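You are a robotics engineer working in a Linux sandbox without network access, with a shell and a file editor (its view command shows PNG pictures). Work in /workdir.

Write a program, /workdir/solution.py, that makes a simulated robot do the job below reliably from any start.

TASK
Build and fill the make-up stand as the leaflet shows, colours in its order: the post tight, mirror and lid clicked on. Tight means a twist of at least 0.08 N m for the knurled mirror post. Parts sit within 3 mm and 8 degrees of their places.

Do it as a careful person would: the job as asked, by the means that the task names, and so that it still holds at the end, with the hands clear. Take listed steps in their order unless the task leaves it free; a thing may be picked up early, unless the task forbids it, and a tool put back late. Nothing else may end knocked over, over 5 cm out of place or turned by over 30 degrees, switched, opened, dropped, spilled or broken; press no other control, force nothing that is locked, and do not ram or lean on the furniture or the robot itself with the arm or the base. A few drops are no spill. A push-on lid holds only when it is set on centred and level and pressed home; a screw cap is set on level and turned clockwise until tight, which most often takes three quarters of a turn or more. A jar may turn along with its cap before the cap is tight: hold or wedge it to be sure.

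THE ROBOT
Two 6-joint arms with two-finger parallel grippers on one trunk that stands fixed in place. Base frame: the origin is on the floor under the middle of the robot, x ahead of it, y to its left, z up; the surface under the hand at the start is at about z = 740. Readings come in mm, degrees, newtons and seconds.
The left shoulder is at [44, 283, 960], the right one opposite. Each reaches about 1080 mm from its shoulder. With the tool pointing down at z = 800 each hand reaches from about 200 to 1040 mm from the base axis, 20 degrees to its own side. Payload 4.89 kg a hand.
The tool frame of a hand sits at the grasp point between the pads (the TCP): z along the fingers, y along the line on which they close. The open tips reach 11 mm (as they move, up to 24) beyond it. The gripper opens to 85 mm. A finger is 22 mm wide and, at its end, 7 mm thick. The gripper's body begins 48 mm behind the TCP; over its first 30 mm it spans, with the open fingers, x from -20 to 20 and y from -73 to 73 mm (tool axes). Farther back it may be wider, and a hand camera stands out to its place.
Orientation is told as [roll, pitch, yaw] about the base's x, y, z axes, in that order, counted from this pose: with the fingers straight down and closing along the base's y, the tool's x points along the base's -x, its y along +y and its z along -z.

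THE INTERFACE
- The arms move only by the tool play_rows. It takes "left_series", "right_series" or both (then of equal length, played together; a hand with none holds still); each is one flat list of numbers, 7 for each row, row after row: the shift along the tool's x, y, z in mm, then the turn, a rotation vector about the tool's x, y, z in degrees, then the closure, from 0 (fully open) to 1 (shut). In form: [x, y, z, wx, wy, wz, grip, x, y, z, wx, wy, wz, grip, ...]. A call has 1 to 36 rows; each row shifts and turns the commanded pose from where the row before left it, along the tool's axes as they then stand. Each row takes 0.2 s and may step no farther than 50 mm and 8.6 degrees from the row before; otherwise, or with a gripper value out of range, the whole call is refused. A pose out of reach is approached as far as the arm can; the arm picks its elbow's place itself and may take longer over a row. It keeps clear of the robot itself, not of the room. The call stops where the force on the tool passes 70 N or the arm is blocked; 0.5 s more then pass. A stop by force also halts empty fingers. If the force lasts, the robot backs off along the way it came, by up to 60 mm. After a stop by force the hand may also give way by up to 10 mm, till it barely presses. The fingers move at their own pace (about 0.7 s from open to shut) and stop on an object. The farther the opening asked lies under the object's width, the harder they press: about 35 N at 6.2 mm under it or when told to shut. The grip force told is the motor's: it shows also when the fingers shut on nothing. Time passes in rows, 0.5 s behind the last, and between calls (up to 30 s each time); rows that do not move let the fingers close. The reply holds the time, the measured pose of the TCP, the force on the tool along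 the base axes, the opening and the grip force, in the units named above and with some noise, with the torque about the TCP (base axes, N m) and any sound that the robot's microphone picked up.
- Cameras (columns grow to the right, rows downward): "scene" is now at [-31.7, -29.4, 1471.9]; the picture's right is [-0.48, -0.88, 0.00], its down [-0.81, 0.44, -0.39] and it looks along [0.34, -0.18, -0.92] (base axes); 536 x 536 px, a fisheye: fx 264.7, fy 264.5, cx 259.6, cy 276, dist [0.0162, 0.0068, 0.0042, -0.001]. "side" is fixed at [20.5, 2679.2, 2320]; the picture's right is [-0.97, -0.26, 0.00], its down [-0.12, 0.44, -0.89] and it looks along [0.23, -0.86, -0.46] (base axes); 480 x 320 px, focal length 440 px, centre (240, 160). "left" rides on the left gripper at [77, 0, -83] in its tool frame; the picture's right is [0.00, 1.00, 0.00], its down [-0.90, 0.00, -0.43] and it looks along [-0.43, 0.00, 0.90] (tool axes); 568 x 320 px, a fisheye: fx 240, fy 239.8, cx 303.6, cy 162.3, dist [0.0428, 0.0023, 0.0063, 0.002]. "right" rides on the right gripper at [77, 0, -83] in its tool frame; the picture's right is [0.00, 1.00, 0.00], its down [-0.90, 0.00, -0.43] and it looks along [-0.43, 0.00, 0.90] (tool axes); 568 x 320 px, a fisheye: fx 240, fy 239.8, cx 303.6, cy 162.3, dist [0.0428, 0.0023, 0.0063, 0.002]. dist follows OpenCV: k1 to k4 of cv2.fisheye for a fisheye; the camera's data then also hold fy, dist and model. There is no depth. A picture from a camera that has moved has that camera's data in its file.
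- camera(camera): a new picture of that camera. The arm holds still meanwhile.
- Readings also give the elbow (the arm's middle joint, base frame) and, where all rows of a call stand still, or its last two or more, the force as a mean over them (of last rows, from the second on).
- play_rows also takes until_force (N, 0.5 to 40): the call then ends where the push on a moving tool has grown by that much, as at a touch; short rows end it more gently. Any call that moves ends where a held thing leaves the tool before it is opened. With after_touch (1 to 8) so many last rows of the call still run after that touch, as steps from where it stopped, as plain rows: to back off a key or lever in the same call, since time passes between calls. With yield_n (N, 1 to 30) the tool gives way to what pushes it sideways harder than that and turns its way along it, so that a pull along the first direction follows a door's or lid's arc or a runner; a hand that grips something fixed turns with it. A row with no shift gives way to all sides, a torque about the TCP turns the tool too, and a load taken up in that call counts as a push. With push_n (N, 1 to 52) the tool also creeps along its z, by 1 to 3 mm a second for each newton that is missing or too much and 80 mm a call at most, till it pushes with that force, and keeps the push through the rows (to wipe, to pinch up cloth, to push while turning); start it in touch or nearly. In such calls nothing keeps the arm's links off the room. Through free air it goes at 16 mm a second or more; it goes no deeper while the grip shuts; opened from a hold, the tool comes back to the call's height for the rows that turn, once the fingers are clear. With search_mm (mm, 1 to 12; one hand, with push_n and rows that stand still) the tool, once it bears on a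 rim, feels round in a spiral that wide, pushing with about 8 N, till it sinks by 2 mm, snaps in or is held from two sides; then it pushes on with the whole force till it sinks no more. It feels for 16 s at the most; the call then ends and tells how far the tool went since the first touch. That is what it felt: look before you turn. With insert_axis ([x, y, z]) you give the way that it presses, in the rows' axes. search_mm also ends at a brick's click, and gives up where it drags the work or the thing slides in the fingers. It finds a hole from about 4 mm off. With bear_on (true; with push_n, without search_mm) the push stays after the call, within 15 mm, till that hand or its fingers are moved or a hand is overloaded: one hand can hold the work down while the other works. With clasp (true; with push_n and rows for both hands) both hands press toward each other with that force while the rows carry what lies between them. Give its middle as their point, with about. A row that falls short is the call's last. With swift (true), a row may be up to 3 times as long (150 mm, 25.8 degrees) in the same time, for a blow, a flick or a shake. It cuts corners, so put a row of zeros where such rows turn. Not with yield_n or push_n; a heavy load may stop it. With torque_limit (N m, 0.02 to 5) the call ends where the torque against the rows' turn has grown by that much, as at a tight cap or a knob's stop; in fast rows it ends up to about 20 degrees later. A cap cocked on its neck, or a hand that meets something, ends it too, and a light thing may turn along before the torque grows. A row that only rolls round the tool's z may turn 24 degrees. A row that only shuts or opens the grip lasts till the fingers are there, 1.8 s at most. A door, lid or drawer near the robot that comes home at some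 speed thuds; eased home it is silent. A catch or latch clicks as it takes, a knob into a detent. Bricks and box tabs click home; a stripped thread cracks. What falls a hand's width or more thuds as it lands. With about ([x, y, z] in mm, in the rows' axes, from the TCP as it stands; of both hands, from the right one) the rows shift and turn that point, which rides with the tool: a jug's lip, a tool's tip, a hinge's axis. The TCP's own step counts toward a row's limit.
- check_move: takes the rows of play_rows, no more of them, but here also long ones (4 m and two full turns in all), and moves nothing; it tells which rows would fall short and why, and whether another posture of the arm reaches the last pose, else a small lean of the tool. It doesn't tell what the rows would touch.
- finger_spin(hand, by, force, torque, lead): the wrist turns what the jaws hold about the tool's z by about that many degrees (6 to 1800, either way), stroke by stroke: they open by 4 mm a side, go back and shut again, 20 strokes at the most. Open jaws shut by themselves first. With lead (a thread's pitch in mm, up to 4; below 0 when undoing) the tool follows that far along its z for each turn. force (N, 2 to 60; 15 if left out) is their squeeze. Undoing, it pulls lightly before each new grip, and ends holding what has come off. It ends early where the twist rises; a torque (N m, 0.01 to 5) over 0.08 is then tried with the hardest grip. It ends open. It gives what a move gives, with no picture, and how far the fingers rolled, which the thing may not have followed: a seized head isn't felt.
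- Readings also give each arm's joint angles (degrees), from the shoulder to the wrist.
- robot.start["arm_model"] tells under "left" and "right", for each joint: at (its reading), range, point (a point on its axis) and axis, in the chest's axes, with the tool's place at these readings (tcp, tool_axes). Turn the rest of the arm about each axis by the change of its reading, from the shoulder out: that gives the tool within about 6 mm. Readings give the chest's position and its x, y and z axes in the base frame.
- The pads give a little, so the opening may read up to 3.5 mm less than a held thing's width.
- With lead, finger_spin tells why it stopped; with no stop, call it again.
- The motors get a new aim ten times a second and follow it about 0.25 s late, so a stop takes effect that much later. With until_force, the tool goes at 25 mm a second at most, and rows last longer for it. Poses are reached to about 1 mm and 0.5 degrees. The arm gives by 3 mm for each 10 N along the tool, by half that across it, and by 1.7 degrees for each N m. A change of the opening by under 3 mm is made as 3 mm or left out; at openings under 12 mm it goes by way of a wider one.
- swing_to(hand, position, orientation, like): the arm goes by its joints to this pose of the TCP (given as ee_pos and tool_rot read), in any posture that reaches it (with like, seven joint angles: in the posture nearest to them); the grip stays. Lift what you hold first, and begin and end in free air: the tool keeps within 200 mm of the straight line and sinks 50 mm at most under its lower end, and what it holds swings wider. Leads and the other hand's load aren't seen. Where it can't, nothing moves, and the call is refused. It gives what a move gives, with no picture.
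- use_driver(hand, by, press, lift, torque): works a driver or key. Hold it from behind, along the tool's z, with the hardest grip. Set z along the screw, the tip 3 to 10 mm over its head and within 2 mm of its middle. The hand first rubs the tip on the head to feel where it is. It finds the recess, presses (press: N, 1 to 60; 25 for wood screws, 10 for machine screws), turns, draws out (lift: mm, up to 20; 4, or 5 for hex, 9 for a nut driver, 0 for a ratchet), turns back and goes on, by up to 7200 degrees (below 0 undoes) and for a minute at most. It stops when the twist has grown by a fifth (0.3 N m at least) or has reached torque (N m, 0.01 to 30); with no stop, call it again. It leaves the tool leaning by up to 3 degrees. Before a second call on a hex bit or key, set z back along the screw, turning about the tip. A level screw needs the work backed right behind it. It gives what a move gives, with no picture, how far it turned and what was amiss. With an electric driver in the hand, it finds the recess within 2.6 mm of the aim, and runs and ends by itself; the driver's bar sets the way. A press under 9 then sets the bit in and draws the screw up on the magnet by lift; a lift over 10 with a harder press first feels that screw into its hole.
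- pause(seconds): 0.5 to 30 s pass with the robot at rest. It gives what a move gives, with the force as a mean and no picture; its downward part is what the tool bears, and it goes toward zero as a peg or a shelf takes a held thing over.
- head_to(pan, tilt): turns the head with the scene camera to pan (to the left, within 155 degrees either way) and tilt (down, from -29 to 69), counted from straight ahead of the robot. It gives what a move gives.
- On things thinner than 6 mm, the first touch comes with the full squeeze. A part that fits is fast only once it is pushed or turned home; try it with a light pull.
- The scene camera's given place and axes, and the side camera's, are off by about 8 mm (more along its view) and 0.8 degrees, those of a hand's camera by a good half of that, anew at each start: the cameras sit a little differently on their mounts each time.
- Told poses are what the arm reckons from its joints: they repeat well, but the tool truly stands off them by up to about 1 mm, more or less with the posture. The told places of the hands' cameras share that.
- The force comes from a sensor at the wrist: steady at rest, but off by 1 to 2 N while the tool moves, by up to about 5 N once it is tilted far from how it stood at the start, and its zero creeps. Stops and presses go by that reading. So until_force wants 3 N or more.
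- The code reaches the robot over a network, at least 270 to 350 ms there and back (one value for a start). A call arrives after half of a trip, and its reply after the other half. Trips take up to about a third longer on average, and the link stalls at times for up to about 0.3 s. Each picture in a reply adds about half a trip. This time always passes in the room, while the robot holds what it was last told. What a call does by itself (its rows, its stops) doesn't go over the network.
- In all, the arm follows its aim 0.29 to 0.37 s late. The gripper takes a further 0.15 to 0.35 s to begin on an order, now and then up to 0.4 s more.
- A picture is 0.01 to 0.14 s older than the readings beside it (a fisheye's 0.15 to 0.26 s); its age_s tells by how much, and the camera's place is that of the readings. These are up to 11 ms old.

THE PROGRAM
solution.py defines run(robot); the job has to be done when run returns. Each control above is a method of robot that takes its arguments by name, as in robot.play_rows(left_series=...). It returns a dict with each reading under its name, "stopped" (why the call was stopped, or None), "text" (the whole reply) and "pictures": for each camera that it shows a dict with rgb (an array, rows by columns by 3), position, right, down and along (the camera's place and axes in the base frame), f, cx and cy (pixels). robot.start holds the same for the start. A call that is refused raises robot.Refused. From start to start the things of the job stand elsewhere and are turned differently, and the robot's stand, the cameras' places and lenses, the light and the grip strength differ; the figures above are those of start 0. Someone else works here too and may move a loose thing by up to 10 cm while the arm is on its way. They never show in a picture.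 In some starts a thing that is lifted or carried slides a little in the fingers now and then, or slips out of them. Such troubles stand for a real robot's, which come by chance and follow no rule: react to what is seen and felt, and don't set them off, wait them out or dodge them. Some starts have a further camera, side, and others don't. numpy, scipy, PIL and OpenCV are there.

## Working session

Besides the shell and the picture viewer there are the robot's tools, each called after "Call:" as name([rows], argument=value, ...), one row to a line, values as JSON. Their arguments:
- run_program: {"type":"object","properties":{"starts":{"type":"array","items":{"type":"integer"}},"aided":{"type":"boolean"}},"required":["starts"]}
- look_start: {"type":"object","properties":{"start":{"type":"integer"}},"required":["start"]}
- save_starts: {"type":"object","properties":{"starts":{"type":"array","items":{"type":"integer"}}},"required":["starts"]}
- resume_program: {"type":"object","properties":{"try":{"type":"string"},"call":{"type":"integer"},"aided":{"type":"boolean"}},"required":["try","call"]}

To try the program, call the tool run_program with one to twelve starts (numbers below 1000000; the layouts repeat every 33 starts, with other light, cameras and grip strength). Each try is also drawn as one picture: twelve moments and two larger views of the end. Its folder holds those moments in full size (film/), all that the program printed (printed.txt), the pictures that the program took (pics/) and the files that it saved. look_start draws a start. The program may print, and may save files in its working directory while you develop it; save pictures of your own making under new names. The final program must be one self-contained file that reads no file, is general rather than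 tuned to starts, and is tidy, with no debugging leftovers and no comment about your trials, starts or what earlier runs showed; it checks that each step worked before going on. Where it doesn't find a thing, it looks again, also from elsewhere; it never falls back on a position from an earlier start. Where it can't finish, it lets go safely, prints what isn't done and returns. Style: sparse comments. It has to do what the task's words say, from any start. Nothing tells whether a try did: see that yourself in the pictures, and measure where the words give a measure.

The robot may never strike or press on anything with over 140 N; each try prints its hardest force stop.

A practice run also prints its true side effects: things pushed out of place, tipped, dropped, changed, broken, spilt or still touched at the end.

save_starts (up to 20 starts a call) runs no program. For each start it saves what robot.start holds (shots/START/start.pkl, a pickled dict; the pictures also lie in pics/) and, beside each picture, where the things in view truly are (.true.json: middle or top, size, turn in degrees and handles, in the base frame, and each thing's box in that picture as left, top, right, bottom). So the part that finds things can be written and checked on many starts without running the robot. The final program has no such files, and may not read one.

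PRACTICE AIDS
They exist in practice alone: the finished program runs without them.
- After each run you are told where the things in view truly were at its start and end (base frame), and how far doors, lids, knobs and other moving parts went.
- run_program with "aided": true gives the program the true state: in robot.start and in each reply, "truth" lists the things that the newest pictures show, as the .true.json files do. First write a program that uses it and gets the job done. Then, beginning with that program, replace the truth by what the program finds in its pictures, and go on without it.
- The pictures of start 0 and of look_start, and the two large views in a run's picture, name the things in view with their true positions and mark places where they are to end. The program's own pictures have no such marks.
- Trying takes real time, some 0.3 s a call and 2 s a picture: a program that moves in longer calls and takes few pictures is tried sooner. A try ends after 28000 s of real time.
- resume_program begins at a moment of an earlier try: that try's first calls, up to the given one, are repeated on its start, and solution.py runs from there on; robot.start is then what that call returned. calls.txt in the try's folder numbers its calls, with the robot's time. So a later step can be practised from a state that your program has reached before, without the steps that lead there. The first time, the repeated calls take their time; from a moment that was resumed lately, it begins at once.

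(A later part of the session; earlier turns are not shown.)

```bash
cd /workdir && cat build.sh && ./build.sh && wc -l src/*.py solution.py && ls runs
```

```text
#!/bin/bash
# build.sh [final] [extra files]: concatenates src into solution.py
cd /workdir
if [ "$1" = final ]; then cat src/[a-x]_*.py | grep -v '#D$' > solution.py
else cat src/[a-x]_*.py "$@" > solution.py; fi
python -m py_compile solution.py && wc -l solution.py
1854 solution.py
   326 src/a_geom.py
   178 src/b_view.py
   352 src/c_find.py
   227 src/d_arm.py
   210 src/e_plan.py
   269 src/f_job.py
   292 src/g_job.py
  1854 solution.py
  3708 total
003_start0
004_start20
005_start12
006_start1
006_start13
006_start3
006_start4
006_start7
006_start9
007_start14
007_start15
007_start19
007_start2
007_start22
007_start26
007_start31
007_start5
008_start12
008_start20
008_start31
009_start0
009_start13
009_start4
010_start13
011_start3
```

```bash
cd /workdir && cat src/a_geom.py src/b_view.py
```

```text
"""Builds and fills the bamboo make-up stand. Lengths are in mm, angles in degrees, poses are 4x4 matrices."""
import collections
import contextlib
import functools
import itertools

import cv2
import numpy as np
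from scipy.spatial import cKDTree
from scipy.spatial.transform import Rotation

TABLE = 740.0
X, Y, Z = np.eye(3)
DOWN = np.diag([-1.0, 1.0, -1.0])
SIDES = {"left": 1, "right": -1}
RANDOM = np.random.default_rng(0)


np.set_printoptions(precision=2, suppress=True, linewidth=200, legacy="1.25")  #D
def log(*words):  #D
    with open("log.txt", "a") as f: print(*words, file=f)  #D
  #D
  #D
KEPT = []  #D
def keep(view, arm):  #D
    import pickle  #D
    KEPT.append(dict(side=arm.side, jpg=cv2.imencode(".jpg", view.raw, [1, 97])[1], told=view.told, mount=view.mount.copy(), tool=view.hand.at, width=arm.width, things={n: t.at for n, t in arm.world.things.items()}, lens=(view.focal, view.middle, view.dist)))  #D
    with open("looks.pkl", "ab") as f: pickle.dump(KEPT.pop(), f)  #D
    KEPT.append(0); log("  look", len(KEPT) - 1, arm.side, arm.reading["time_s"], view.hand.at[:3, 3])  #D
class Trouble(Exception):
    """A step did not work out; the job looks again and retries."""


class NoWay(Trouble):
    """A pose can't be reached."""


class Moved(Trouble):
    """A thing is not where it was."""


# ---------------------------------------------------------------- geometry

def rot(vector):
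    return Rotation.from_rotvec(np.radians(vector)).as_matrix()


def turn_of(matrix):
    return np.degrees(Rotation.from_matrix(matrix).as_rotvec())


def pose(position=(0, 0, 0), axes=np.eye(3)):
    result = np.zeros(np.broadcast_shapes(np.shape(position)[:-1], np.shape(axes)[:-2]) + (4, 4))
    result[..., :3, :3], result[..., :3, 3], result[..., 3, 3] = axes, position, 1
    return result


def apply(frame, points):
    return np.asarray(points, float) @ np.swapaxes(frame[..., :3, :3], -1, -2) + (
        frame[..., None, :3, 3] if frame.ndim > 2 else frame[:3, 3])


def shifted(frame, by):
    return pose(frame[..., :3, 3] + by, frame[..., :3, :3])


def standing(x, y, yaw=0.0, z=TABLE):
    return pose((x, y, z), rot(yaw * Z))


def yaw_of(frame):
    return np.degrees(np.arctan2(frame[1, 0], frame[0, 0]))


def angle(a, b):
    return np.degrees(np.arccos(np.clip(np.sum(a * b, -1), -1, 1)))


def norm(vectors):
    return np.sqrt(np.einsum("...i,...i", vectors, vectors))


def unit(vectors):
    return vectors / (norm(vectors)[..., None] + 1e-12)


def between(a, b, step, turn_step):
    """Poses that lead evenly from a (left out) to b."""
    shift, turn = b[:3, 3] - a[:3, 3], turn_of(a[:3, :3].T @ b[:3, :3])
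    count = int(max(1, np.ceil(norm(shift) / step), np.ceil(norm(turn) / turn_step)))
    share = np.arange(1, count + 1)[:, None] / count
    return pose(a[:3, 3] + share * shift, a[:3, :3] @ rot(share * turn))


def through(start, poses, step, turn_step):
    return np.concatenate([between(a, b, step, turn_step) for a, b in zip([start, *poses], poses)])


inv = np.linalg.inv


# ---------------------------------------------------------------- shapes

# Colours as seen from above, relative to the table top.
PALETTE = {
    "table": (0.9, 0.9, 0.9), "white": (1.0, 0.98, 0.95), "black": (0.15, 0.145, 0.135), "hand": (0.12, 0.12, 0.12),
    "bamboo": (0.87, 0.65, 0.34), "walnut": (0.6, 0.4, 0.2), "ebony": (0.21, 0.095, 0.04), "brass": (0.58, 0.39, 0.08),
    "teal": (0.34, 0.52, 0.46), "red": (0.64, 0.08, 0.09), "orange": (0.78, 0.32, 0.07), "pink": (0.86, 0.45, 0.57),
    "purple": (0.32, 0.15, 0.44), "glass": (0.75, 0.75, 0.75), "cut": (0, 0, 1)}
COLOURS = list(PALETTE)
TINTS = np.array(list(PALETTE.values()))


def box(colour, x, y, z, round_axis=None, soft=False):
    """Each span is a pair of limits, or a half width about zero. Soft edges don't show in pictures."""
    spans = np.array([(-s, s) if np.isscalar(s) else s for s in (x, y, z)], float)
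    radial = np.zeros(3) if round_axis is None else 1 - np.eye(3)[round_axis]
    return COLOURS.index(colour), spans.mean(1), np.abs(np.diff(spans)[:, 0]) / 2, radial, soft


def rod(colour, radius, z, x=0.0, y=0.0):
    return box(colour, (x - radius, x + radius), (y - radius, y + radius), z, 2)


class Shape:
    """Boxes and cylinders, less those of the colour "cut"."""

    def __init__(self, *solids):
        self.solids = solids
        self.colour, self.mid, self.half, self.radial, self.soft = map(np.array, zip(*solids))
        self.cut = self.colour == COLOURS.index("cut")
        self.round = self.radial.any(1)
        self.radius = (self.half * self.radial).max(1)
        self.low, self.high = (self.mid - self.half)[~self.cut].min(0), (self.mid + self.half)[~self.cut].max(0)
        self.centre, self.size = (self.low + self.high) / 2, norm(self.high - self.low) / 2

    def gaps(self, points):
        local = points[..., None, :] - self.mid
        over = np.abs(local) - self.half
        ring = (norm(local * self.radial) - self.radius)[..., None]
        over = np.where(self.radial > 0, ring, over)
        outside = np.sqrt((np.maximum(over, 0) ** 2 * (1 - self.radial / 2)).sum(-1))
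        return outside + np.minimum(over.max(-1), 0)

    def distance(self, points):
        gaps = self.gaps(points)
        return np.maximum(gaps[..., ~self.cut].min(-1), -gaps[..., self.cut].min(-1, initial=1e9))

    def colour_at(self, points):
        return self.colour[~self.cut][self.gaps(points)[..., ~self.cut].argmin(-1)]

    def cast(self, eye, rays):
        """Depth, surface normal and colour where each ray first meets the shape."""
        origin, slope = eye - self.mid, 1 / np.where(np.abs(rays) < 1e-9, 1e-9, rays).T[:, None]
        middle, spread = -origin.T[..., None] * slope, self.half.T[..., None] * np.abs(slope)
        if self.round.any():
            a, b = self.radial @ rays.T ** 2 + 1e-12, origin * self.radial @ rays.T
            square = b * b - a * ((origin ** 2 * self.radial).sum(1) - self.radius ** 2)[:, None]
            middle = np.where(self.radial.T[..., None], -b / a, middle)
            spread = np.where(self.radial.T[..., None], np.sign(square) * np.sqrt(np.abs(square)) / a, spread)
        enter, leave = middle - spread, middle + spread
        near, far = enter.max(0), leave.min(0)
        depth = np.where(self.cut[:, None], far, near)
        solid = (near < far) & (depth > 0)
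        if self.cut.any():
            within = (near[:, None] < depth + 1e-4) & (far[:, None] > depth + 1e-4)
            solid &= within[~self.cut].any(0) & ~within[self.cut].any(0)
        depth = np.where(solid, depth, np.inf)
        ray, first = np.arange(len(rays)), depth.argmin(0)
        depth, cut = depth[first, ray], self.cut[first]
        face = np.where(cut, leave[:, first, ray].argmin(0), enter[:, first, ray].argmax(0))
        axes = np.where(self.radial[first, face][:, None], self.radial[first], np.eye(3)[face])
        normal = unit((origin[first] + rays * np.minimum(depth, 1e4)[:, None]) * axes)
        return depth, np.where(cut[:, None], -normal, normal), self.colour[np.where(cut, 0, first)]

    def edges(self):
        """Points along the sharp edges, and the edges' directions."""
        points, tangents = [], []
        for mid, half, radial, radius in itertools.compress(zip(self.mid, self.half, self.radial, self.radius), ~self.soft):
            for i in range(3):
                along, u, v = np.roll(np.eye(3), -i, 0)
                if not radius:
                    line = np.arange(0.8 - half[i], half[i] - 0.5, 1.2)[:, None] * along
                    for a, b in itertools.product((-1, 1), repeat=2):
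                        points.append(mid + half * (a * u + b * v) + line)
                        tangents.append(np.tile(along, (len(line), 1)))
                elif not radial[i]:
                    phase = np.linspace(0, 2 * np.pi, int(5 * radius), endpoint=False)[:, None]
                    for a in (-1, 1):
                        points.append(mid + a * half * along + radius * (np.cos(phase) * u + np.sin(phase) * v))
                        tangents.append(np.cos(phase) * v - np.sin(phase) * u)
        points, tangents = np.vstack(points), np.vstack(tangents)
        keep = np.abs(self.distance(points)) < 0.05
        return points[keep], tangents[keep]

    def outline(self, eye):
        """The sharp edges and the cylinders' flanks as seen from a point."""
        points, tangents = [self.edges[0]], [self.edges[1]]
        for i in np.flatnonzero(self.round & ~self.cut):
            along, to_eye, radius = 1 - self.radial[i], (eye - self.mid[i]) * self.radial[i], self.radius[i]
            cosine = radius / max(norm(to_eye), 1e-6)
            if cosine < 0.8:
                line = np.arange(0.8 - self.half[i] @ along, self.half[i] @ along - 0.5, 1.2)[:, None] * along
                for sine in np.sqrt(1 - cosine ** 2) * np.array([-1, 1]):
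                    points.append(self.mid[i] + line + radius * (
                        cosine * unit(to_eye) + sine * np.cross(along, unit(to_eye))))
                    tangents.append(np.tile(along, (len(line), 1)))
        return np.vstack(points), np.vstack(tangents)

    def uncut(self):
        return Shape(*itertools.compress(self.solids, ~self.cut))

    @functools.cache
    def skin(self, step):
        """Points about a step apart on the outer faces, with their normals."""
        points, normals = [], []
        for i in np.flatnonzero(~self.cut):
            half, radial = self.half[i], self.radial[i]
            grid = np.stack(np.meshgrid(*[np.linspace(-1, 1, int(np.ceil(2 * h / step)) + 1) for h in half]), -1)
            grid = grid[np.abs(grid).max(-1) == 1]
            normal = np.trunc(grid)
            if self.round[i]:
                ring = unit(grid * radial) * np.abs(grid * radial).max(1, keepdims=True)
                grid, normal = grid * (1 - radial) + ring, normal * (1 - radial) + ring * (norm(ring) > 0.999)[:, None]
            points.append(self.mid[i] + grid * half)
            normals.append(unit(normal))
        points, normals = np.vstack(points), np.vstack(normals)
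        keep = self.distance(points + 0.3 * normals) > 0.1
        keep &= self.distance(points) < 0.05
        return points[keep], normals[keep]


PLATE, FRAME_Y, STUD_Y, RING_Y = 14.0, -30.0, 50.0, 40.0
COLUMNS, ROWS = (-54, -18, 18, 54), {"polish": FRAME_Y + 18, "lipstick": FRAME_Y - 18}
PLAN, PLAN_SCALE = Shape(box("bamboo", 63.5, (13, 81), (-0.2, 0))), 127 / 280
LEAFLET, CARTON = Shape(box("glass", (-340, 90), (0, 330), (-20, 0))), Shape(box("glass", (0, 150), 700, (0, 200)))
SHAPES = {
    "base": Shape(
        box("bamboo", 140, 75, (0, 12.3)), box("bamboo", 138, 73, (12, PLATE), soft=True),
        box("bamboo", 77, (FRAME_Y - 41, FRAME_Y + 41), (PLATE, 29.7)), box("cut", 70, (FRAME_Y - 34, FRAME_Y + 34), (PLATE, 70)),
        box("cut", 73, (FRAME_Y - 2.5, FRAME_Y + 2.5), (PLATE, 70)),
        *[box("cut", (x - 2.5, x + 2.5), (FRAME_Y - 37, FRAME_Y + 37), (PLATE, 70)) for x in (-36, 0, 36)],
        *[rod("bamboo", 28.5, (PLATE, 20.3), x, RING_Y) for x in (-108, 108)],
        *[rod("cut", 24.7, (PLATE, 60), x, RING_Y) for x in (-108, 108)], rod("brass", 4, (PLATE, 24), 0, STUD_Y)),
    "rack": Shape(
        box("walnut", 85, 85, (0, 8)), rod("walnut", 5, (8, 19), 55, -30),
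        *[box("walnut", (x - 29, x + 29), (y + s * 2.5, y + s * 5.5), (8, 14))
          for x, y in ((0, 65), (-40, 20), (-40, -25), (-40, -68)) for s in (-1, 1)]),
    "long divider": Shape(box("ebony", 72.5, 2, (0, 30)), *[box("cut", (x - 2.5, x + 2.5), 3, (15, 31)) for x in (-36, 0, 36)]),
    "short divider": Shape(box("ebony", 36.5, 2, (0, 30)), box("cut", 2.5, 3, (-1, 15))),
    "post": Shape(rod("brass", 16, (0, 12)), rod("brass", 8.3, (12, 61)), rod("brass", 5, (61, 73))),
    "mirror": Shape(rod("brass", 9, (0, 19)), box("brass", 45, 5.7, (17, 107), 1), box("glass", 42, 5.8, (20, 104), 1, True)),
    "cup": Shape(rod("black", 24, (0, 84.5)), rod("cut", 22, (3, 120))),
    "pot": Shape(rod("teal", 24, (0, 55)), rod("cut", 22.3, (3, 90))),
    "lid": Shape(rod("bamboo", 21, (0, 5.5)), rod("bamboo", 24.2, (5.5, 10)), rod("bamboo", 8.7, (10, 24.8)))}
HUES = ("red", "orange", "pink", "purple")
for hue in HUES:
    SHAPES[hue + " polish"] = Shape(rod(hue, 13.8, (0, 33.3)), rod(hue, 8.3, (33.3, 38.5)), rod("white", 8, (38.5, 71)),
                                    rod(hue, 5.7, (71, 71.5)))
    SHAPES[hue + " lipstick"] = Shape(rod("brass", 10.25, (0, 24)), rod(hue, 10.5, (24, 71)))


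def tip_reach(width):
    """How far the finger tips stand beyond the TCP."""
    return np.sqrt(57 ** 2 - (width / 2 - 5.9) ** 2) - 32.7


@functools.cache
def hand_shape(width):
    tip, pad = tip_reach(width), width / 2
    solids = [box("hand", 20, 36, (-78, -48)), rod("hand", 40, (-140, -78)), box("hand", (40, 98), 22, (-112, -88))]
    for s in (-1, 1):
        solids += [box("hand", 11, (s * pad, s * (pad + 7)), (tip - 42, tip)),
                   box("hand", 9, (s * (pad + 7), s * (pad + 12)), (tip - 42, tip - 9)),
                   box("hand", 14, (s * (pad + 1), s * (pad + 32)), (tip - 58, tip - 40))]
        for share in (0.25, 0.6):
            inner, outer, z = pad + share * (8 - pad), pad + 38 + share * (32 - pad), tip - 52 - share * (tip + 32)
            solids.append(box("hand", 19, (s * inner, s * outer), (z - 10, z + 10)))
    return Shape(*solids)


class Thing:
    def __init__(self, name, shape, at=None):
        self.name, self.shape, self.at = name, shape, at
        self.last_seen = self.taken_from = None

    def lose(self):
        self.last_seen, self.at = self.centre, None

    @property
    def centre(self):
        return apply(self.at, self.shape.centre)

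    def distance(self, points):
        return self.shape.distance(apply(inv(self.at), points))


def cast(things, eye, rays):
    """Depth, normal, colour and thing number of what each ray meets; the table is number -1."""
    depth = np.where(rays[:, 2] < -1e-3, (TABLE - eye[2]) / np.minimum(rays[:, 2], -1e-3), 1e4)
    normal, colour, owner = np.tile(Z, (len(rays), 1)), np.zeros(len(rays), int), np.full(len(rays), -1)
    for i, thing in enumerate(things):
        to_centre, axes = thing.centre - eye, thing.at[:3, :3]
        near = np.flatnonzero(to_centre @ to_centre - np.maximum(rays @ to_centre, 0) ** 2 < thing.shape.size ** 2)
        if len(near):
            hit, facing, tint = thing.shape.cast((eye - thing.at[:3, 3]) @ axes, rays[near] @ axes)
            first = hit < depth[near]
            near = near[first]
            depth[near], normal[near], colour[near], owner[near] = hit[first], facing[first] @ axes.T, tint[first], i
    return depth, normal, colour, owner


def clearance(points, radii, things, cap=25.0):
    """For each set of points, its least distance from the table and the things."""
    least = np.minimum((points[..., 2] - radii).min(-1) - TABLE, cap)
    sets, radii = np.repeat(np.arange(len(points)), len(radii)), np.tile(radii, len(points))
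    points = points.reshape(-1, 3)
    for thing in things:
        half = np.abs(thing.at[:3, :3]) @ (thing.shape.high - thing.shape.low) / 2 + cap
        near = np.flatnonzero(np.abs(points[:, 1] - thing.centre[1]) < half[1] + radii)
        near = near[(np.abs(points[near] - thing.centre) < half + radii[near, None]).all(1)]
        for chunk in np.array_split(near, len(near) // 20000 + 1):
            np.minimum.at(least, sets[chunk], thing.distance(points[chunk]) - radii[chunk])
    return least


# ---------------------------------------------------------------- pictures

class View:
    """One picture of a hand camera. The mount is that camera's correction, shared by all its views."""

    def __init__(self, picture, mount, tool, width):
        left, _, right = np.linalg.svd(np.array([picture[k] for k in ("right", "down", "along")], float).T)
        self.told, self.mount = pose(picture["position"], left @ right), mount
        self.focal = np.array([picture["f"], picture.get("fy", picture["f"])])
        self.middle, self.dist = np.array([picture["cx"], picture["cy"]]), picture["dist"]
        self.hand = Thing("hand", hand_shape(round(width)), tool)
        self.raw = np.asarray(picture["rgb"])
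        self.limit = np.array(self.raw.shape[1::-1]) - 1

    @property
    def camera(self):
        return self.told @ self.mount

    @property
    def eye(self):
        return self.camera[:3, 3]

    def bend(self, theta):
        square, k = theta * theta, self.dist
        return 1 + square * (k[0] + square * (k[1] + square * (k[2] + square * k[3])))

    def project(self, points, camera=None):
        camera = self.camera if camera is None else camera
        local = (points - camera[:3, 3]) @ camera[:3, :3]
        across = np.hypot(local[..., 0], local[..., 1]) + 1e-9
        theta = np.minimum(np.arctan2(across, local[..., 2]), 1.6)
        return self.middle + self.focal * local[..., :2] * (theta * self.bend(theta) / across)[..., None]

    def rays(self, pixels):
        flat = (pixels - self.middle) / self.focal
        theta = bent = norm(flat)
        for _ in range(5):
            theta = bent / self.bend(theta)
        return np.concatenate([unit(flat) * np.sin(theta)[..., None], np.cos(theta)[..., None]], -1) @ self.camera[:3, :3].T

    def inside(self, pixels, margin=3):
        return ((pixels > margin) & (pixels < self.limit - margin)).all(-1) & (
            norm((pixels - self.middle) / self.focal) < 1.15)

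    def grid(self, step):
        return np.stack(np.meshgrid(*[np.arange(0.0, n + 1, step) for n in self.limit]), -1)

    def image(self):
        """The picture divided by the table's colour."""
        pixels = self.grid(4).reshape(-1, 2)
        rays = self.rays(pixels)
        spots = self.eye + rays * ((TABLE - self.eye[2]) / np.minimum(rays[:, 2], -1e-3))[:, None]
        values = self.raw[::4, ::4].reshape(-1, 3).astype(np.float32)
        plain = (np.ptp(values, axis=1) < 0.22 * values.max(1)) & (values.min(1) > 60) & self.inside(pixels)
        on_table = plain & (np.abs(spots[:, 0] - 820) < 240) & (np.abs(spots[:, 1]) < 600)
        white = np.median(values[on_table if on_table.sum() > 100 else plain], 0) if plain.any() else 170
        return (self.raw / white).astype(np.float32)

    def likeness(self):
        """For each colour and pixel, from 0 to 255: how well it suits, shaded or not, next to the best."""
        def traits(rgb):
            return -np.diff(np.log(rgb + 0.05)), np.log(rgb.max(-1) + 0.15)
        (chroma, light), (chromas, lights) = traits(self.image), traits(TINTS.astype(np.float32))
        depth = norm(chromas)
        heading = np.arctan2(chromas[:, 1], chromas[:, 0])
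        along = (chroma @ [np.cos(heading), np.sin(heading)] - depth) / (0.07 + 0.22 * depth)
        across = chroma @ [-np.sin(heading), np.cos(heading)] / (0.06 + 0.05 * depth)
        lighter = (light[..., None] - lights) / 0.3
        misfit = np.moveaxis(along ** 2 + across ** 2 + (lighter - 0.7 * np.clip(lighter, -2.5, 0)) ** 2, -1, 0).copy()
        misfit[COLOURS.index("glass")] = least = np.minimum(misfit.min(0), 12)
        return (255 * np.exp((least - misfit) / 5)).astype(np.uint8)

    def hidden(self):
        grid = self.grid(3)
        owner = cast([self.hand], self.eye, self.rays(grid.reshape(-1, 2)))[3].reshape(grid.shape[:2])
        mask = ((owner == 0) | ~self.inside(grid)).astype(np.uint8)
        return cv2.dilate(cv2.resize(mask, self.raw.shape[1::-1]), np.ones((3, 3))) > 0

    def sample(self, pixels):
        grid = pixels.astype(np.float32).reshape(len(pixels), -1, 2)
        values = cv2.remap(self.image, grid, None, cv2.INTER_CUBIC, borderMode=cv2.BORDER_REPLICATE)
        return values.reshape(pixels.shape[:-1] + (3,))


CONTRAST = np.array([[0.25, 0.25, 0.2], [1.2, -1.2, 0], [0, 1, -1]]).T


def match_edges(view, thing, scene, reach):
    """Finds the thing's edges in a picture, up to reach pixels from where they are expected.

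    Gives the points on the thing, the edges' normals in the picture, where they were found, and how clearly."""
    eye, scene = view.eye, scene + [view.hand]
    points, tangents = thing.shape.outline(apply(inv(thing.at), eye))
    stride = max(1, int(norm(thing.centre - eye) * len(points) ** 0.5 / 2500))
    points, tangents = apply(thing.at, points[::stride]), tangents[::stride] @ thing.at[:3, :3].T
    pixels = view.project(points)
    along = view.project(points + tangents) - pixels
    keep = view.inside(pixels) & (norm(along) * norm(points - eye) > 0.3 * view.focal[0])
    keep[keep] = cast(scene, eye, unit(points[keep] - eye))[0] > norm(points[keep] - eye) - 1.5
    points, pixels, along = points[keep], pixels[keep], unit(along[keep])
    across = along[:, ::-1] * [1, -1]
    sides = view.rays(pixels + np.array([-0.8, 0.8, -2.5, 2.5])[:, None, None] * across)
    depth, normal, colour, owner = (a.reshape(4, len(points), *a.shape[1:]) for a in cast(scene, eye, sides.reshape(-1, 3)))
    behind = depth[:2] > depth[1::-1] + 6
    shade = (0.72 + 0.28 * normal[:2, :, 2]) * np.where(behind & (colour[0] == colour[1]), 0.8, 1)
    expected = np.diff(TINTS[colour[:2]] * shade[..., None], axis=0)[0] @ CONTRAST
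    nook = (colour[0] == colour[1]) & ~behind.any(0) & (depth[:2].mean(0) < norm(points - eye))
    keep = (norm(expected) > 0.035) & (owner != len(scene) - 1).all(0) & ~nook
    points, pixels, along, across, expected = (a[keep] for a in (points, pixels, along, across, expected))
    if not len(points):
        return points, across, pixels, np.zeros(0)
    steps = np.arange(-reach - 1.5, reach + 1.6, 0.5)
    lines = pixels[:, None] + steps[:, None] * across[:, None]
    profile = sum(view.sample(lines + k * along[:, None]) for k in (-1, 0, 1)) @ CONTRAST / 3
    slope = ((profile[:, 4:] - profile[:, :-4]) * unit(expected)[:, None]).sum(-1)
    before, middle, after, steps = slope[:, :-2], slope[:, 1:-1], slope[:, 2:], steps[3:-3]
    clarity = np.clip(middle / (0.02 + 0.35 * norm(expected))[:, None], 0, 1.5) * (middle >= np.maximum(before, after))
    best = np.arange(len(points)), (clarity * np.exp(-(steps / reach) ** 2)).argmax(1)
    offset = steps[best[1]] + 0.25 * (after - before)[best] / np.maximum((2 * middle - before - after)[best], 1e-3)
    return points, across, pixels + np.clip(offset, -reach, reach)[:, None] * across, np.minimum(clarity[best], 1)


def twist(frame, change):
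    """The motion that shifts and turns by the six numbers of change along the frame's axes."""
    return frame @ pose(change[:3], rot(change[3:])) @ inv(frame)


FLAT = (30, 30, 0.001, 0.001, 0.001, 20)
FREE = (10, 10, 10, 15, 15, 15)
SETTLED = (2, 2, 1.5, 2, 2, 2)
IN_HAND = (1.0, 1.5, 0.7, 0.5, 1.0, 0.5)


def fit(views, scene, groups, reaches=(5, 3, 2), mounts=()):
    """Moves each group (things, frame, slack along the frame's six axes), and the mounts, onto the pictures' edges."""
    slack = np.concatenate([group[2] for group in groups] + [(8, 8, 12, 1, 1, 1)] * len(mounts))
    total = np.zeros(len(slack))
    for reach in reaches:
        slopes, misses, weights = [], [], []
        for view, (i, (things, frame, _)) in itertools.product(views, enumerate(groups)):
            for thing in things:
                points, across, found, clarity = match_edges(view, thing, scene, reach)
                pixels = view.project(points)
                rate = ((view.project(points[:, None] + 0.1 * np.eye(3)) - pixels[:, None]) * across[:, None]).sum(-1) / 0.1
                slope = np.zeros((len(points), len(slack)))
                for j, axes, sign in [(i, frame, 1)] + [
                        (len(groups) + k, view.camera, -1) for k, mount in enumerate(mounts) if mount is view.mount]:
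                    lever = np.radians(np.cross(points - axes[:3, 3], rate))
                    slope[:, 6 * j:6 * j + 6] = sign * np.hstack([rate @ axes[:3, :3], lever @ axes[:3, :3]])
                slopes.append(slope)
                misses.append(((found - pixels) * across).sum(-1))
                weights.append(clarity ** 2)
        slope, miss, weight = np.vstack(slopes), np.concatenate(misses), np.concatenate(weights)
        change = np.zeros(len(slack))
        for scale in reach * np.array([1, 0.6, 0.4, 0.3, 0.25, 0.25]):
            heavy = slope.T * (0.3 * weight / (1 + ((miss - slope @ change) / scale) ** 2) ** 2)
            change = np.linalg.solve(heavy @ slope + np.diag(slack ** -2.0), heavy @ miss - total / slack ** 2)
        total += change
        for (things, frame, _), part in zip(groups, change.reshape(-1, 6)):
            for thing in things:
                thing.at = twist(frame, part) @ thing.at
        for mount, part in zip(mounts, change.reshape(-1, 6)[len(groups):]):
            mount[:] = mount @ twist(np.eye(4), part)


def support(views, scene, things):
    """The share of the things' edges that the pictures show where they are expected."""
    seen = []
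    for view, thing in itertools.product(views, things):
        points, _, found, clarity = match_edges(view, thing, scene, 2)
        seen.append(clarity * np.exp(-(norm(found - view.project(points)) / 1.3) ** 2))
    seen = np.concatenate(seen)
    return seen.sum() / (len(seen) + 5)
```

```bash
cd /workdir && cat src/c_find.py
```

```text
# ---------------------------------------------------------------- finding things

# The tilts in which each kind of thing comes to rest; the first is that in which it is laid out.
RESTS = {"base": (0,), "rack": (0,), "divider": (0, 90, -90, 180), "post": (98, 0), "mirror": (0, 87, -87),
         "cup": (0, 90, 180), "pot": (0, 90, 180), "lid": (0, 180, 135), "polish": (0, 90), "lipstick": (0, 90, 180)}


def kind(thing):
    return thing.name.split()[-1]


def is_round(thing):
    return kind(thing) not in ("base", "rack", "divider", "mirror")


def unrolled(thing, at):
    """The same pose of a round thing, with its x axis level."""
    return at @ pose(axes=rot((np.degrees(np.arctan2(at[2, 1], at[2, 0])) - 90) * Z)) if is_round(thing) else at


def nearest_rest(thing, at):
    """The tilt of rest that is nearest to a pose, and the pose turned to it about the thing's middle."""
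    at = unrolled(thing, at)
    tilt = min(RESTS[kind(thing)], key=lambda tilt: angle(rot(tilt * X)[2], at[2, :3]))
    up = at[:3, :3] @ rot(tilt * X)[2]
    axes = rot(unit(np.cross(up, Z)) * angle(up, Z)) @ at[:3, :3]
    return tilt, pose(apply(at, thing.shape.centre) - axes @ thing.shape.centre, axes)


def mismatch(thing, a, b):
    """How far apart two poses of a thing are, and by what angle."""
    turn = angle(a[:3, 2], b[:3, 2])
    if not is_round(thing):
        turn = max(turn, 90 - abs(90 - angle(a[:3, 0], b[:3, 0])))
    return norm(apply(a, thing.shape.centre) - apply(b, thing.shape.centre)), turn


class Floor:
    """Heights of the table and of what stands on it."""
    CORNER, CELL = np.array([400, -800]), 2

    def __init__(self, things):
        self.heights = np.full((450, 800), TABLE)
        for thing in things:
            points = apply(thing.at, thing.shape.skin(1.5)[0])
            points = points[points[:, 2] < TABLE + 102]
            np.maximum.at(self.heights, self.cells(points), points[:, 2])
        self.heights = cv2.erode(self.heights, np.ones((2, 2)))

    def cells(self, points):
        index = np.clip((points[..., :2] - self.CORNER) // self.CELL, 0, np.array(self.heights.shape) - 1).astype(int)
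        return index[..., 0], index[..., 1]

    def settle(self, points, poses):
        points = apply(poses, points)
        return shifted(poses, (self.heights[self.cells(points)] - points[..., 2]).max(-1)[..., None] * Z)


class Table:
    """The part of the table top on which things can stand."""
    BACK = 1110

    def __init__(self, views):
        xs, ys = np.arange(400, 950, 5.0), np.arange(-900, 900, 5.0)
        cells = np.stack(np.meshgrid(xs, ys, TABLE, indexing="ij"), -1)[:, :, 0]
        votes, count = np.zeros(cells.shape[:2]), np.full(cells.shape[:2], 0.01)
        for view in views:
            pixels = view.project(cells)
            u, v = np.moveaxis(np.clip(np.rint(pixels), 0, view.limit).astype(int), -1, 0)
            rgb = view.sample(pixels)
            votes += (np.ptp(rgb, axis=-1) < 0.07) * np.minimum(rgb.min(-1), 1) ** 2 * ~view.hidden[v, u]
            count += ~view.hidden[v, u]

        def rise(profile):
            return np.convolve(np.pad(profile, 8, "edge"), np.repeat([1, -1], 8), "valid")[:-1]
        plain = votes / count
        self.front = xs[rise(plain[:, np.abs(ys) < 450].mean(1))[:60].argmax()]
        across = rise(plain[xs > self.front + 20].mean(0))
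        self.right, self.left = ys[(across * (ys < -400)).argmax()], ys[(across * (ys > 400)).argmin()]

    def margin(self, points):
        x, y = points[..., 0], points[..., 1]
        return np.min([x - self.front, self.BACK - x, y - self.right, self.left - y], 0)


@functools.cache
def probes(shape):
    """Points on a shape and points just clear of it, and for a set of viewing directions how much each one tells."""
    points, normals = shape.uncut.skin(1.5)
    inner, outer = RANDOM.choice(len(points), (2, 160))
    halo = points[outer] + (3 + shape.size / 15) * normals[outer]
    directions, shares, rims = unit(RANDOM.normal(size=(300, 3))), [], []
    for direction in directions:
        eye = shape.centre + 300 * direction
        depths = [shape.uncut.cast(eye, unit(spots - eye))[0] for spots in (points[inner], halo, (halo + points[outer]) / 2)]
        shares.append(np.maximum(normals[inner] @ direction, 0) * (depths[0] > norm(points[inner] - eye) - 1))
        rim = np.isinf(depths[1:]).all(0)
        rims.append(rim * shares[-1].sum() / (rim.sum() + 5))
    return points[inner], halo, directions, np.array(shares), np.array(rims)


class Evidence:
    """Judges poses of a shape by where the pictures show its colours and the known things don't account for them."""

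    def __init__(self, shape, views, others):
        self.shape, self.views = shape, views
        self.points, self.halo, self.directions, self.shares, self.rims = probes(shape)
        self.colours, self.layer = np.unique(shape.colour_at(self.points), return_inverse=True)
        self.votes, self.depths = zip(*[self.weigh(view, others) for view in views])

    def weigh(self, view, others):
        """Per colour, how each pixel speaks for it, from -1 to 1; and how far off the known things are."""
        grid = view.grid(3)
        depth, _, colour, _ = cast(others, view.eye, view.rays(grid.reshape(-1, 2)))
        depth, colour = (cv2.resize(a.reshape(grid.shape[:2]).astype(np.float32), None, fx=3, fy=3, interpolation=0)[
            :view.limit[1] + 1, :view.limit[0] + 1] for a in (depth, colour))
        known = np.max([cv2.dilate((colour == c).astype(np.uint8), np.ones((5, 5))) * view.likeness[int(c)]
                        for c in np.unique(colour)], 0)
        votes = np.clip((view.likeness[self.colours] - np.maximum(known, 135).astype(np.float32)) / 120, -1, 1) * ~view.hidden
        return np.concatenate([votes, -np.maximum(votes.max(0), 0)[None]]), cv2.dilate(depth, np.ones((3, 3)))

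    def centres(self, poses):
        return apply(poses, self.shape.centre[None])[:, 0]

    def score(self, poses, n=160):
        total, weight = np.zeros(len(poses)), np.full(len(poses), n / 40)
        inner, outer = apply(poses, self.points[:n]), apply(poses, self.halo[:n])
        for view, votes, depth in zip(self.views, self.votes, self.depths):
            side = (((view.eye - self.centres(poses))[:, None] @ poses[:, :3, :3])[:, 0] @ self.directions.T).argmax(1)
            for places, layer, share in ((inner, self.layer, self.shares[side, :n]), (outer, [-1] * n, self.rims[side, :n])):
                i, j = np.nonzero(share)
                u, v = np.clip(np.rint(view.project(places[i, j])), 0, view.limit).astype(int).T
                clear = (depth[v, u] > norm(places[i, j] - view.eye) - 5) | (places is outer)
                total += np.bincount(i, votes[np.take(layer, j), v, u] * share[i, j] * clear, len(poses))
                weight += np.bincount(i, share[i, j] * (1 - 0.85 * view.hidden[v, u]), len(poses)) * (places is inner)
        return total / weight

    def distinct(self, poses, scores, count):
        found = []
        for i in np.argsort(-scores)[:300]:
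            spread = apply(poses[i], self.points)
            if len(found) < count and all(self.shape.uncut.distance(apply(inv(at), spread)).max() > 4 for _, at in found):
                found.append((scores[i], poses[i]))
        return found


def search(evidence, floor, tilts, allowed, tumbled):
    """Likely poses of a thing that rests on the floor, judged by colour alone."""
    shape, seeds = evidence.shape, []
    feet = shape.uncut.skin(shape.size / 7)[0]

    def score(poses, n=160):
        return evidence.score(poses, n) - ~allowed(evidence.centres(poses), 10)

    def leaders(poses, scores, number):
        order = np.argsort(-scores)[:4 * number]
        centres = evidence.centres(poses[order])
        rivals = np.tril(norm(centres[:, None] - centres) < shape.size, -1).sum(1)
        return order[np.argsort(0.25 * rivals / number - scores[order])[:number]]

    for view, votes in zip(evidence.views, evidence.votes):
        c, v, u = np.nonzero([cv2.blur(vote, (3, 3)) > 0.25 for vote in votes[:-1]])
        rays = view.rays(np.c_[u, v])
        spots = view.eye + rays * ((TABLE + 20 - view.eye[2]) / np.minimum(rays[:, 2], -1e-3))[:, None]
        keep = allowed(spots, 40) & (np.ptp(TINTS[evidence.colours[c]], axis=1) > 0.1 * TINTS[evidence.colours[c], 0])
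        if not keep.any():
            continue
        _, cell, crowd = np.unique(spots[keep, :2] // (2 * shape.size), axis=0, return_inverse=True, return_counts=True)
        chance = np.minimum(crowd, 30)[cell] / crowd[cell]
        pick = RANDOM.choice(np.flatnonzero(keep), (9000 if tumbled else 2400) // len(evidence.views), p=chance / chance.sum())
        anchors = evidence.points[(RANDOM.random((len(pick), len(evidence.layer))) * (evidence.layer == c[pick, None])).argmax(1)]
        axes = rot(RANDOM.uniform(0, 360, (len(pick), 1)) * Z) @ rot(RANDOM.choice(tilts, (len(pick), 1)) * X)
        axes = axes @ rot(RANDOM.normal(0, 25, (len(pick), 3)) * RANDOM.integers(0, 1 + tumbled, (len(pick), 1)))
        poses, offsets = pose((0, 0, 0), axes), (axes @ anchors[..., None])[..., 0]
        for _ in range(2 + tumbled):
            height = floor.settle(feet, poses)[:, 2, 3] + offsets[:, 2]
            poses = pose(view.eye + rays[pick] * ((height - view.eye[2]) / rays[pick, 2])[:, None] - offsets, axes)
        seeds.append(floor.settle(feet, poses))
    if not seeds:
        return []
    poses = np.concatenate(seeds)
    poses = poses[leaders(poses, score(poses, 40), len(poses) // 12)]
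    scores = score(poses)
    for size, keep in zip(np.geomspace(1, 0.15, 11), np.array([40, 30, 20, 20, 12, 12, 12, 8, 8, 8, 8]) * (1 + 4 * tumbled)):
        best = leaders(poses, scores, keep)
        poses, scores = poses[best], scores[best]
        tries = np.repeat(poses, 5, 0)
        tipping = 0.6 * tumbled * RANDOM.integers(0, 2, (len(tries), 1)) * (X + Y)
        axes = rot(RANDOM.normal(0, 18 * size, (len(tries), 3)) * (tipping + Z)) @ tries[:, :3, :3]
        moves = RANDOM.normal(0, size * (4 + shape.size / 12), (len(tries), 3))
        tries = floor.settle(feet, pose(evidence.centres(tries) + moves - axes @ shape.centre, axes))
        gains = score(tries).reshape(-1, 5)
        better = gains.max(1) > scores
        poses[better] = tries.reshape(-1, 5, 4, 4)[np.arange(len(poses)), gains.argmax(1)][better]
        scores = np.maximum(scores, gains.max(1))
    return evidence.distinct(poses, scores, 4 + 2 * tumbled)


RACK_PLACES = {"long divider": standing(0, 65, 0, 8), "first short divider": standing(-40, 20, 0, 8),
               "second short divider": standing(-40, -25, 0, 8), "third short divider": standing(-40, -68, 0, 8),
               "mirror": standing(55, -30, 90, 8)}


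class World:
    """What is known of the things. A thing that sits in the rack or the base moves with it."""

    def __init__(self):
        self.table, self.fixtures = None, []
        names = [name for name in SHAPES if name != "short divider"] + [n for n in RACK_PLACES if "short" in n]
        self.things = {name: Thing(name, SHAPES["short divider" if "short" in name else name]) for name in names}
        self.base, self.rack = self.things["base"], self.things["rack"]
        self.carrier = {self.things[name]: self.rack for name in RACK_PLACES}

    def scene(self, *without):
        return [thing for thing in self.things.values() if thing.at is not None and thing not in without]

    def group(self, thing):
        return [thing] + [rider for rider, carrier in self.carrier.items() if carrier is thing]

    def put(self, thing, at):
        for rider in self.group(thing)[1:]:
            rider.at = at @ (RACK_PLACES[rider.name] if rider.at is None else inv(thing.at) @ rider.at)
        thing.at = at

    def freedom(self, thing, slack=FLAT):
        return self.group(thing), pose(thing.centre), slack

    def refine(self, thing, views, slack=FLAT, reaches=(6, 4, 2, 2)):
        fit(views, self.scene(), [self.freedom(thing, slack)], reaches)
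        return support(views, self.scene(), self.group(thing))

    def evidence(self, thing, views):
        return Evidence(thing.shape, views, self.scene(*self.group(thing)) + self.fixtures)

    def colour_score(self, thing, views):
        return self.evidence(thing, views).score(thing.at[None])[0]

    def check_mouth(self, thing, views):
        """Turns the idea of the cup or the pot end for end if its dark inside shows at the other end."""
        if kind(thing) not in ("cup", "pot"):
            return
        points, normals = thing.shape.uncut.skin(4)
        ends, verdict = np.rint(normals[:, 2]) * (norm(points[:, :2]) < 18), 0
        for view in views:
            places, rays = apply(thing.at, points), unit(apply(thing.at, points) - view.eye)
            facing = -(rays * (normals @ thing.at[:3, :3].T)).sum(1)
            seen = (facing > 0.3) & view.inside(view.project(places))
            seen &= cast(self.scene(thing) + [view.hand], view.eye, rays)[0] > norm(places - view.eye)
            light = view.sample(view.project(places)).max(1) + 0.02
            end, wall = seen & (ends != 0), seen & (normals[:, 2] == 0)
            if end.sum() > 25 and wall.sum() > 10:
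                ratio = np.percentile(light[end], 20) / np.median(light[wall])
                verdict += (facing * ends)[end].mean() * np.clip(ratio - 0.58, -0.4, 0.4)
                log("  mouth", ends[end].mean(), round(facing[end].mean(), 2), round(ratio, 2))  #D
        if verdict > 0.05:
            thing.at = thing.at @ pose(2 * thing.shape.centre, rot(180 * X))

    def locate(self, thing, views, near=None, tumbled=False, guesses=()):
        """Searches the pictures for a thing and gives how well its best pose suits them, from 0 to 1."""
        def allowed(places, slack):
            return (self.table.margin(places) > -slack) & (near is None or norm(places[:, :2] - near[0][:2]) < near[1] + slack)

        def rate(at, slack, bonus=0.0):
            self.put(thing, at)
            edges = self.refine(thing, views, slack, (12, 8, 5, 3, 2) if thing in (self.base, self.rack) else (6, 4, 2, 2))
            colours = evidence.score(thing.at[None])[0]
            bonus -= tumbled * 0.03 * np.clip(abs(clearance(apply(thing.at, skin)[None], 0 * skin[:, 0], others)[0]) - 1, 0, 8)
            log("   rate", round(edges, 2), round(colours, 2), round(bonus, 2), thing.centre.round(), round(angle(thing.at[:3, 2], Z)))  #D
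            rated.append((edges * np.clip(0.6 + 2 * colours, 0, 1) + 0.3 * colours + bonus, thing.at))

        before, rated, tilts = thing.at, [], RESTS[kind(thing)]
        if not tumbled:
            tilts = tilts[:1] if before is None else [nearest_rest(thing, before)[0]]
        others, skin = self.scene(*self.group(thing)), thing.shape.skin(2)[0]
        evidence, floor = self.evidence(thing, views), Floor(others if tumbled else [])
        found = search(evidence, floor, tilts, allowed, tumbled)
        found = [at for score, at in found if score > 0.6 * found[0][0] > 0]
        if thing in (self.base, self.rack):
            found = [at @ pose(axes=rot(turn * Z)) for i, at in enumerate(found)
                     if all(norm(at[:3, 3] - other[:3, 3]) > 60 for other in found[:i])
                     for turn in range(0, 360, 90 if thing is self.rack else 180)]
        for at in found:
            rate(at, FREE if tumbled else FLAT)
            if tumbled:
                level = floor.settle(skin, nearest_rest(thing, thing.at)[1][None])[0]
                if np.all(np.less(mismatch(thing, level, thing.at), (6, 15))):
                    rate(level, FLAT, 0.08)
        for at in guesses:
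            rate(at, SETTLED, 0.08)
        rating, at = max(rated, key=lambda pair: pair[0], default=(0, before))
        if at is not None:
            self.put(thing, unrolled(thing, at))
        if tumbled:
            self.check_mouth(thing, views)
        log("locate", thing.name, round(rating, 2), None if at is None else (thing.centre.round(), round(angle(thing.at[:3, 2], Z))))  #D
        return rating

    def locate_in_hand(self, thing, view):
        """Finds how a held thing has slid and swung between the pads."""
        tool, before, rated = view.hand.at, thing.at, []
        pads = tool @ pose(12 * Z)
        sinking = [unit(down * (1, 0, 1)) for down in (-pads[2, :3], -(thing.taken_from @ inv(before) @ pads)[2, :3])]
        slide, way, swing = (a.ravel() for a in np.meshgrid(np.arange(-9, 31, 1.5), (0, 1), np.arange(-75, 76, 3)))
        poses = pads @ pose(slide[:, None] * np.array(sinking)[way], rot(swing[:, None] * Y)) @ inv(pads) @ before
        evidence, doubt = self.evidence(thing, [view]), 0.002 * (np.abs(slide) + np.abs(swing)) + 0.04 * (swing != 0)
        scores = evidence.score(poses) - doubt
        chosen = [*np.flatnonzero((swing == 0) & (way == 0) & (slide % 3 == 0)), *np.argsort(-scores)[:30:3]]
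        for i in chosen:
            thing.at = poses[i]
            fit([view], self.scene(), [([thing], pads, IN_HAND)], (3, 2))
            edges = support([view], self.scene(), [thing])
            rated.append((edges + 0.2 * scores[i] - doubt[i] + 0.03 * (slide[i] == swing[i] == 0), thing.at, i))
        _, thing.at, i = max(rated, key=lambda entry: entry[0])
        log("  in hand", round(_, 2), "slide", slide[i], "swing", swing[i], "unslid", round(rated[3][0], 2), round(scores[i], 2), (inv(pads) @ thing.at @ inv(before) @ pads)[:3, 3], turn_of((inv(pads) @ thing.at @ inv(before) @ pads)[:3, :3]))  #D

    def calibrate(self, views, reaches):
        mounts = list({id(view.mount): view.mount for view in views}.values())
        fit(views, self.scene(), [self.freedom(t) for t in self.scene(*self.carrier)], reaches, mounts)

    def read_leaflet(self, views):
        """Reads the colour order of both rows off the leaflet's plan, and notes where the leaflet stands."""
        places = np.stack(np.meshgrid(np.arange(930, 1200, 6), np.arange(-500, 400, 6), TABLE), -1).reshape(-1, 3)
        poses = pose(places, rot(-90 * Z) @ rot(60 * X))
        marks = [(x, y, 0) for x in (-56, -30, 0, 30, 56) for y in (20, 47, 74)]
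        marks += [(x, y, 0) for x in (-70, 70) for y in (25, 47, 70)] + [(x, y, 0) for x in (-40, 0, 40) for y in (6, 88)]
        marks, brown, count = apply(poses, marks), 0, 0.5
        for view in views:
            u, v = np.moveaxis(np.clip(np.rint(view.project(marks)), 0, view.limit).astype(int), -1, 0)
            count = count + ~view.hidden[v, u]
            brown = brown + np.clip(view.image[..., 0] - view.image[..., 2], 0, 0.3)[v, u] * ~view.hidden[v, u]
        contrast = (brown / count) @ np.repeat([1 / 15, -1 / 12], [15, 12])
        plan, orders = Thing("plan", PLAN, poses[contrast.argmax()]), {}
        fit(views, self.scene() + [plan], [([plan], pose(plan.centre), (20, 20, 2, 0.1, 1, 5))], (6, 4, 2, 2))
        log("leaflet", contrast.max(), plan.at[:3, 3].round(), round(yaw_of(plan.at)), support(views, self.scene() + [plan], [plan]))  #D
        for row, y in ROWS.items():
            spots = apply(plan.at, [(PLAN_SCALE * x, 47 + PLAN_SCALE * y, 0) for x in COLUMNS])
            seen = np.zeros((4, 3))
            for view in views:
                pixels = view.project(spots)
                clear = view.inside(pixels) & (cast(self.scene() + [view.hand], view.eye, unit(spots - view.eye))[0]
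                                               > norm(spots - view.eye) - 5)
                seen += unit(view.sample(pixels)) * (clear / norm(spots - view.eye) ** 4)[:, None]
            misfit = {order: norm(unit(seen) - unit(np.array([PALETTE[hue] for hue in order]))).sum()
                      for order in itertools.permutations(HUES)}
            orders[row] = min(misfit, key=misfit.get)
            log("leaflet", row, orders[row], np.sort(list(misfit.values()))[:2].round(2))  #D
            if misfit[orders[row]] > 0.8:
                raise Trouble("the leaflet can't be read")
        self.fixtures = [Thing("leaflet", LEAFLET, plan.at), Thing("carton", CARTON, standing(Table.BACK + 5, 0))]
        return orders
```

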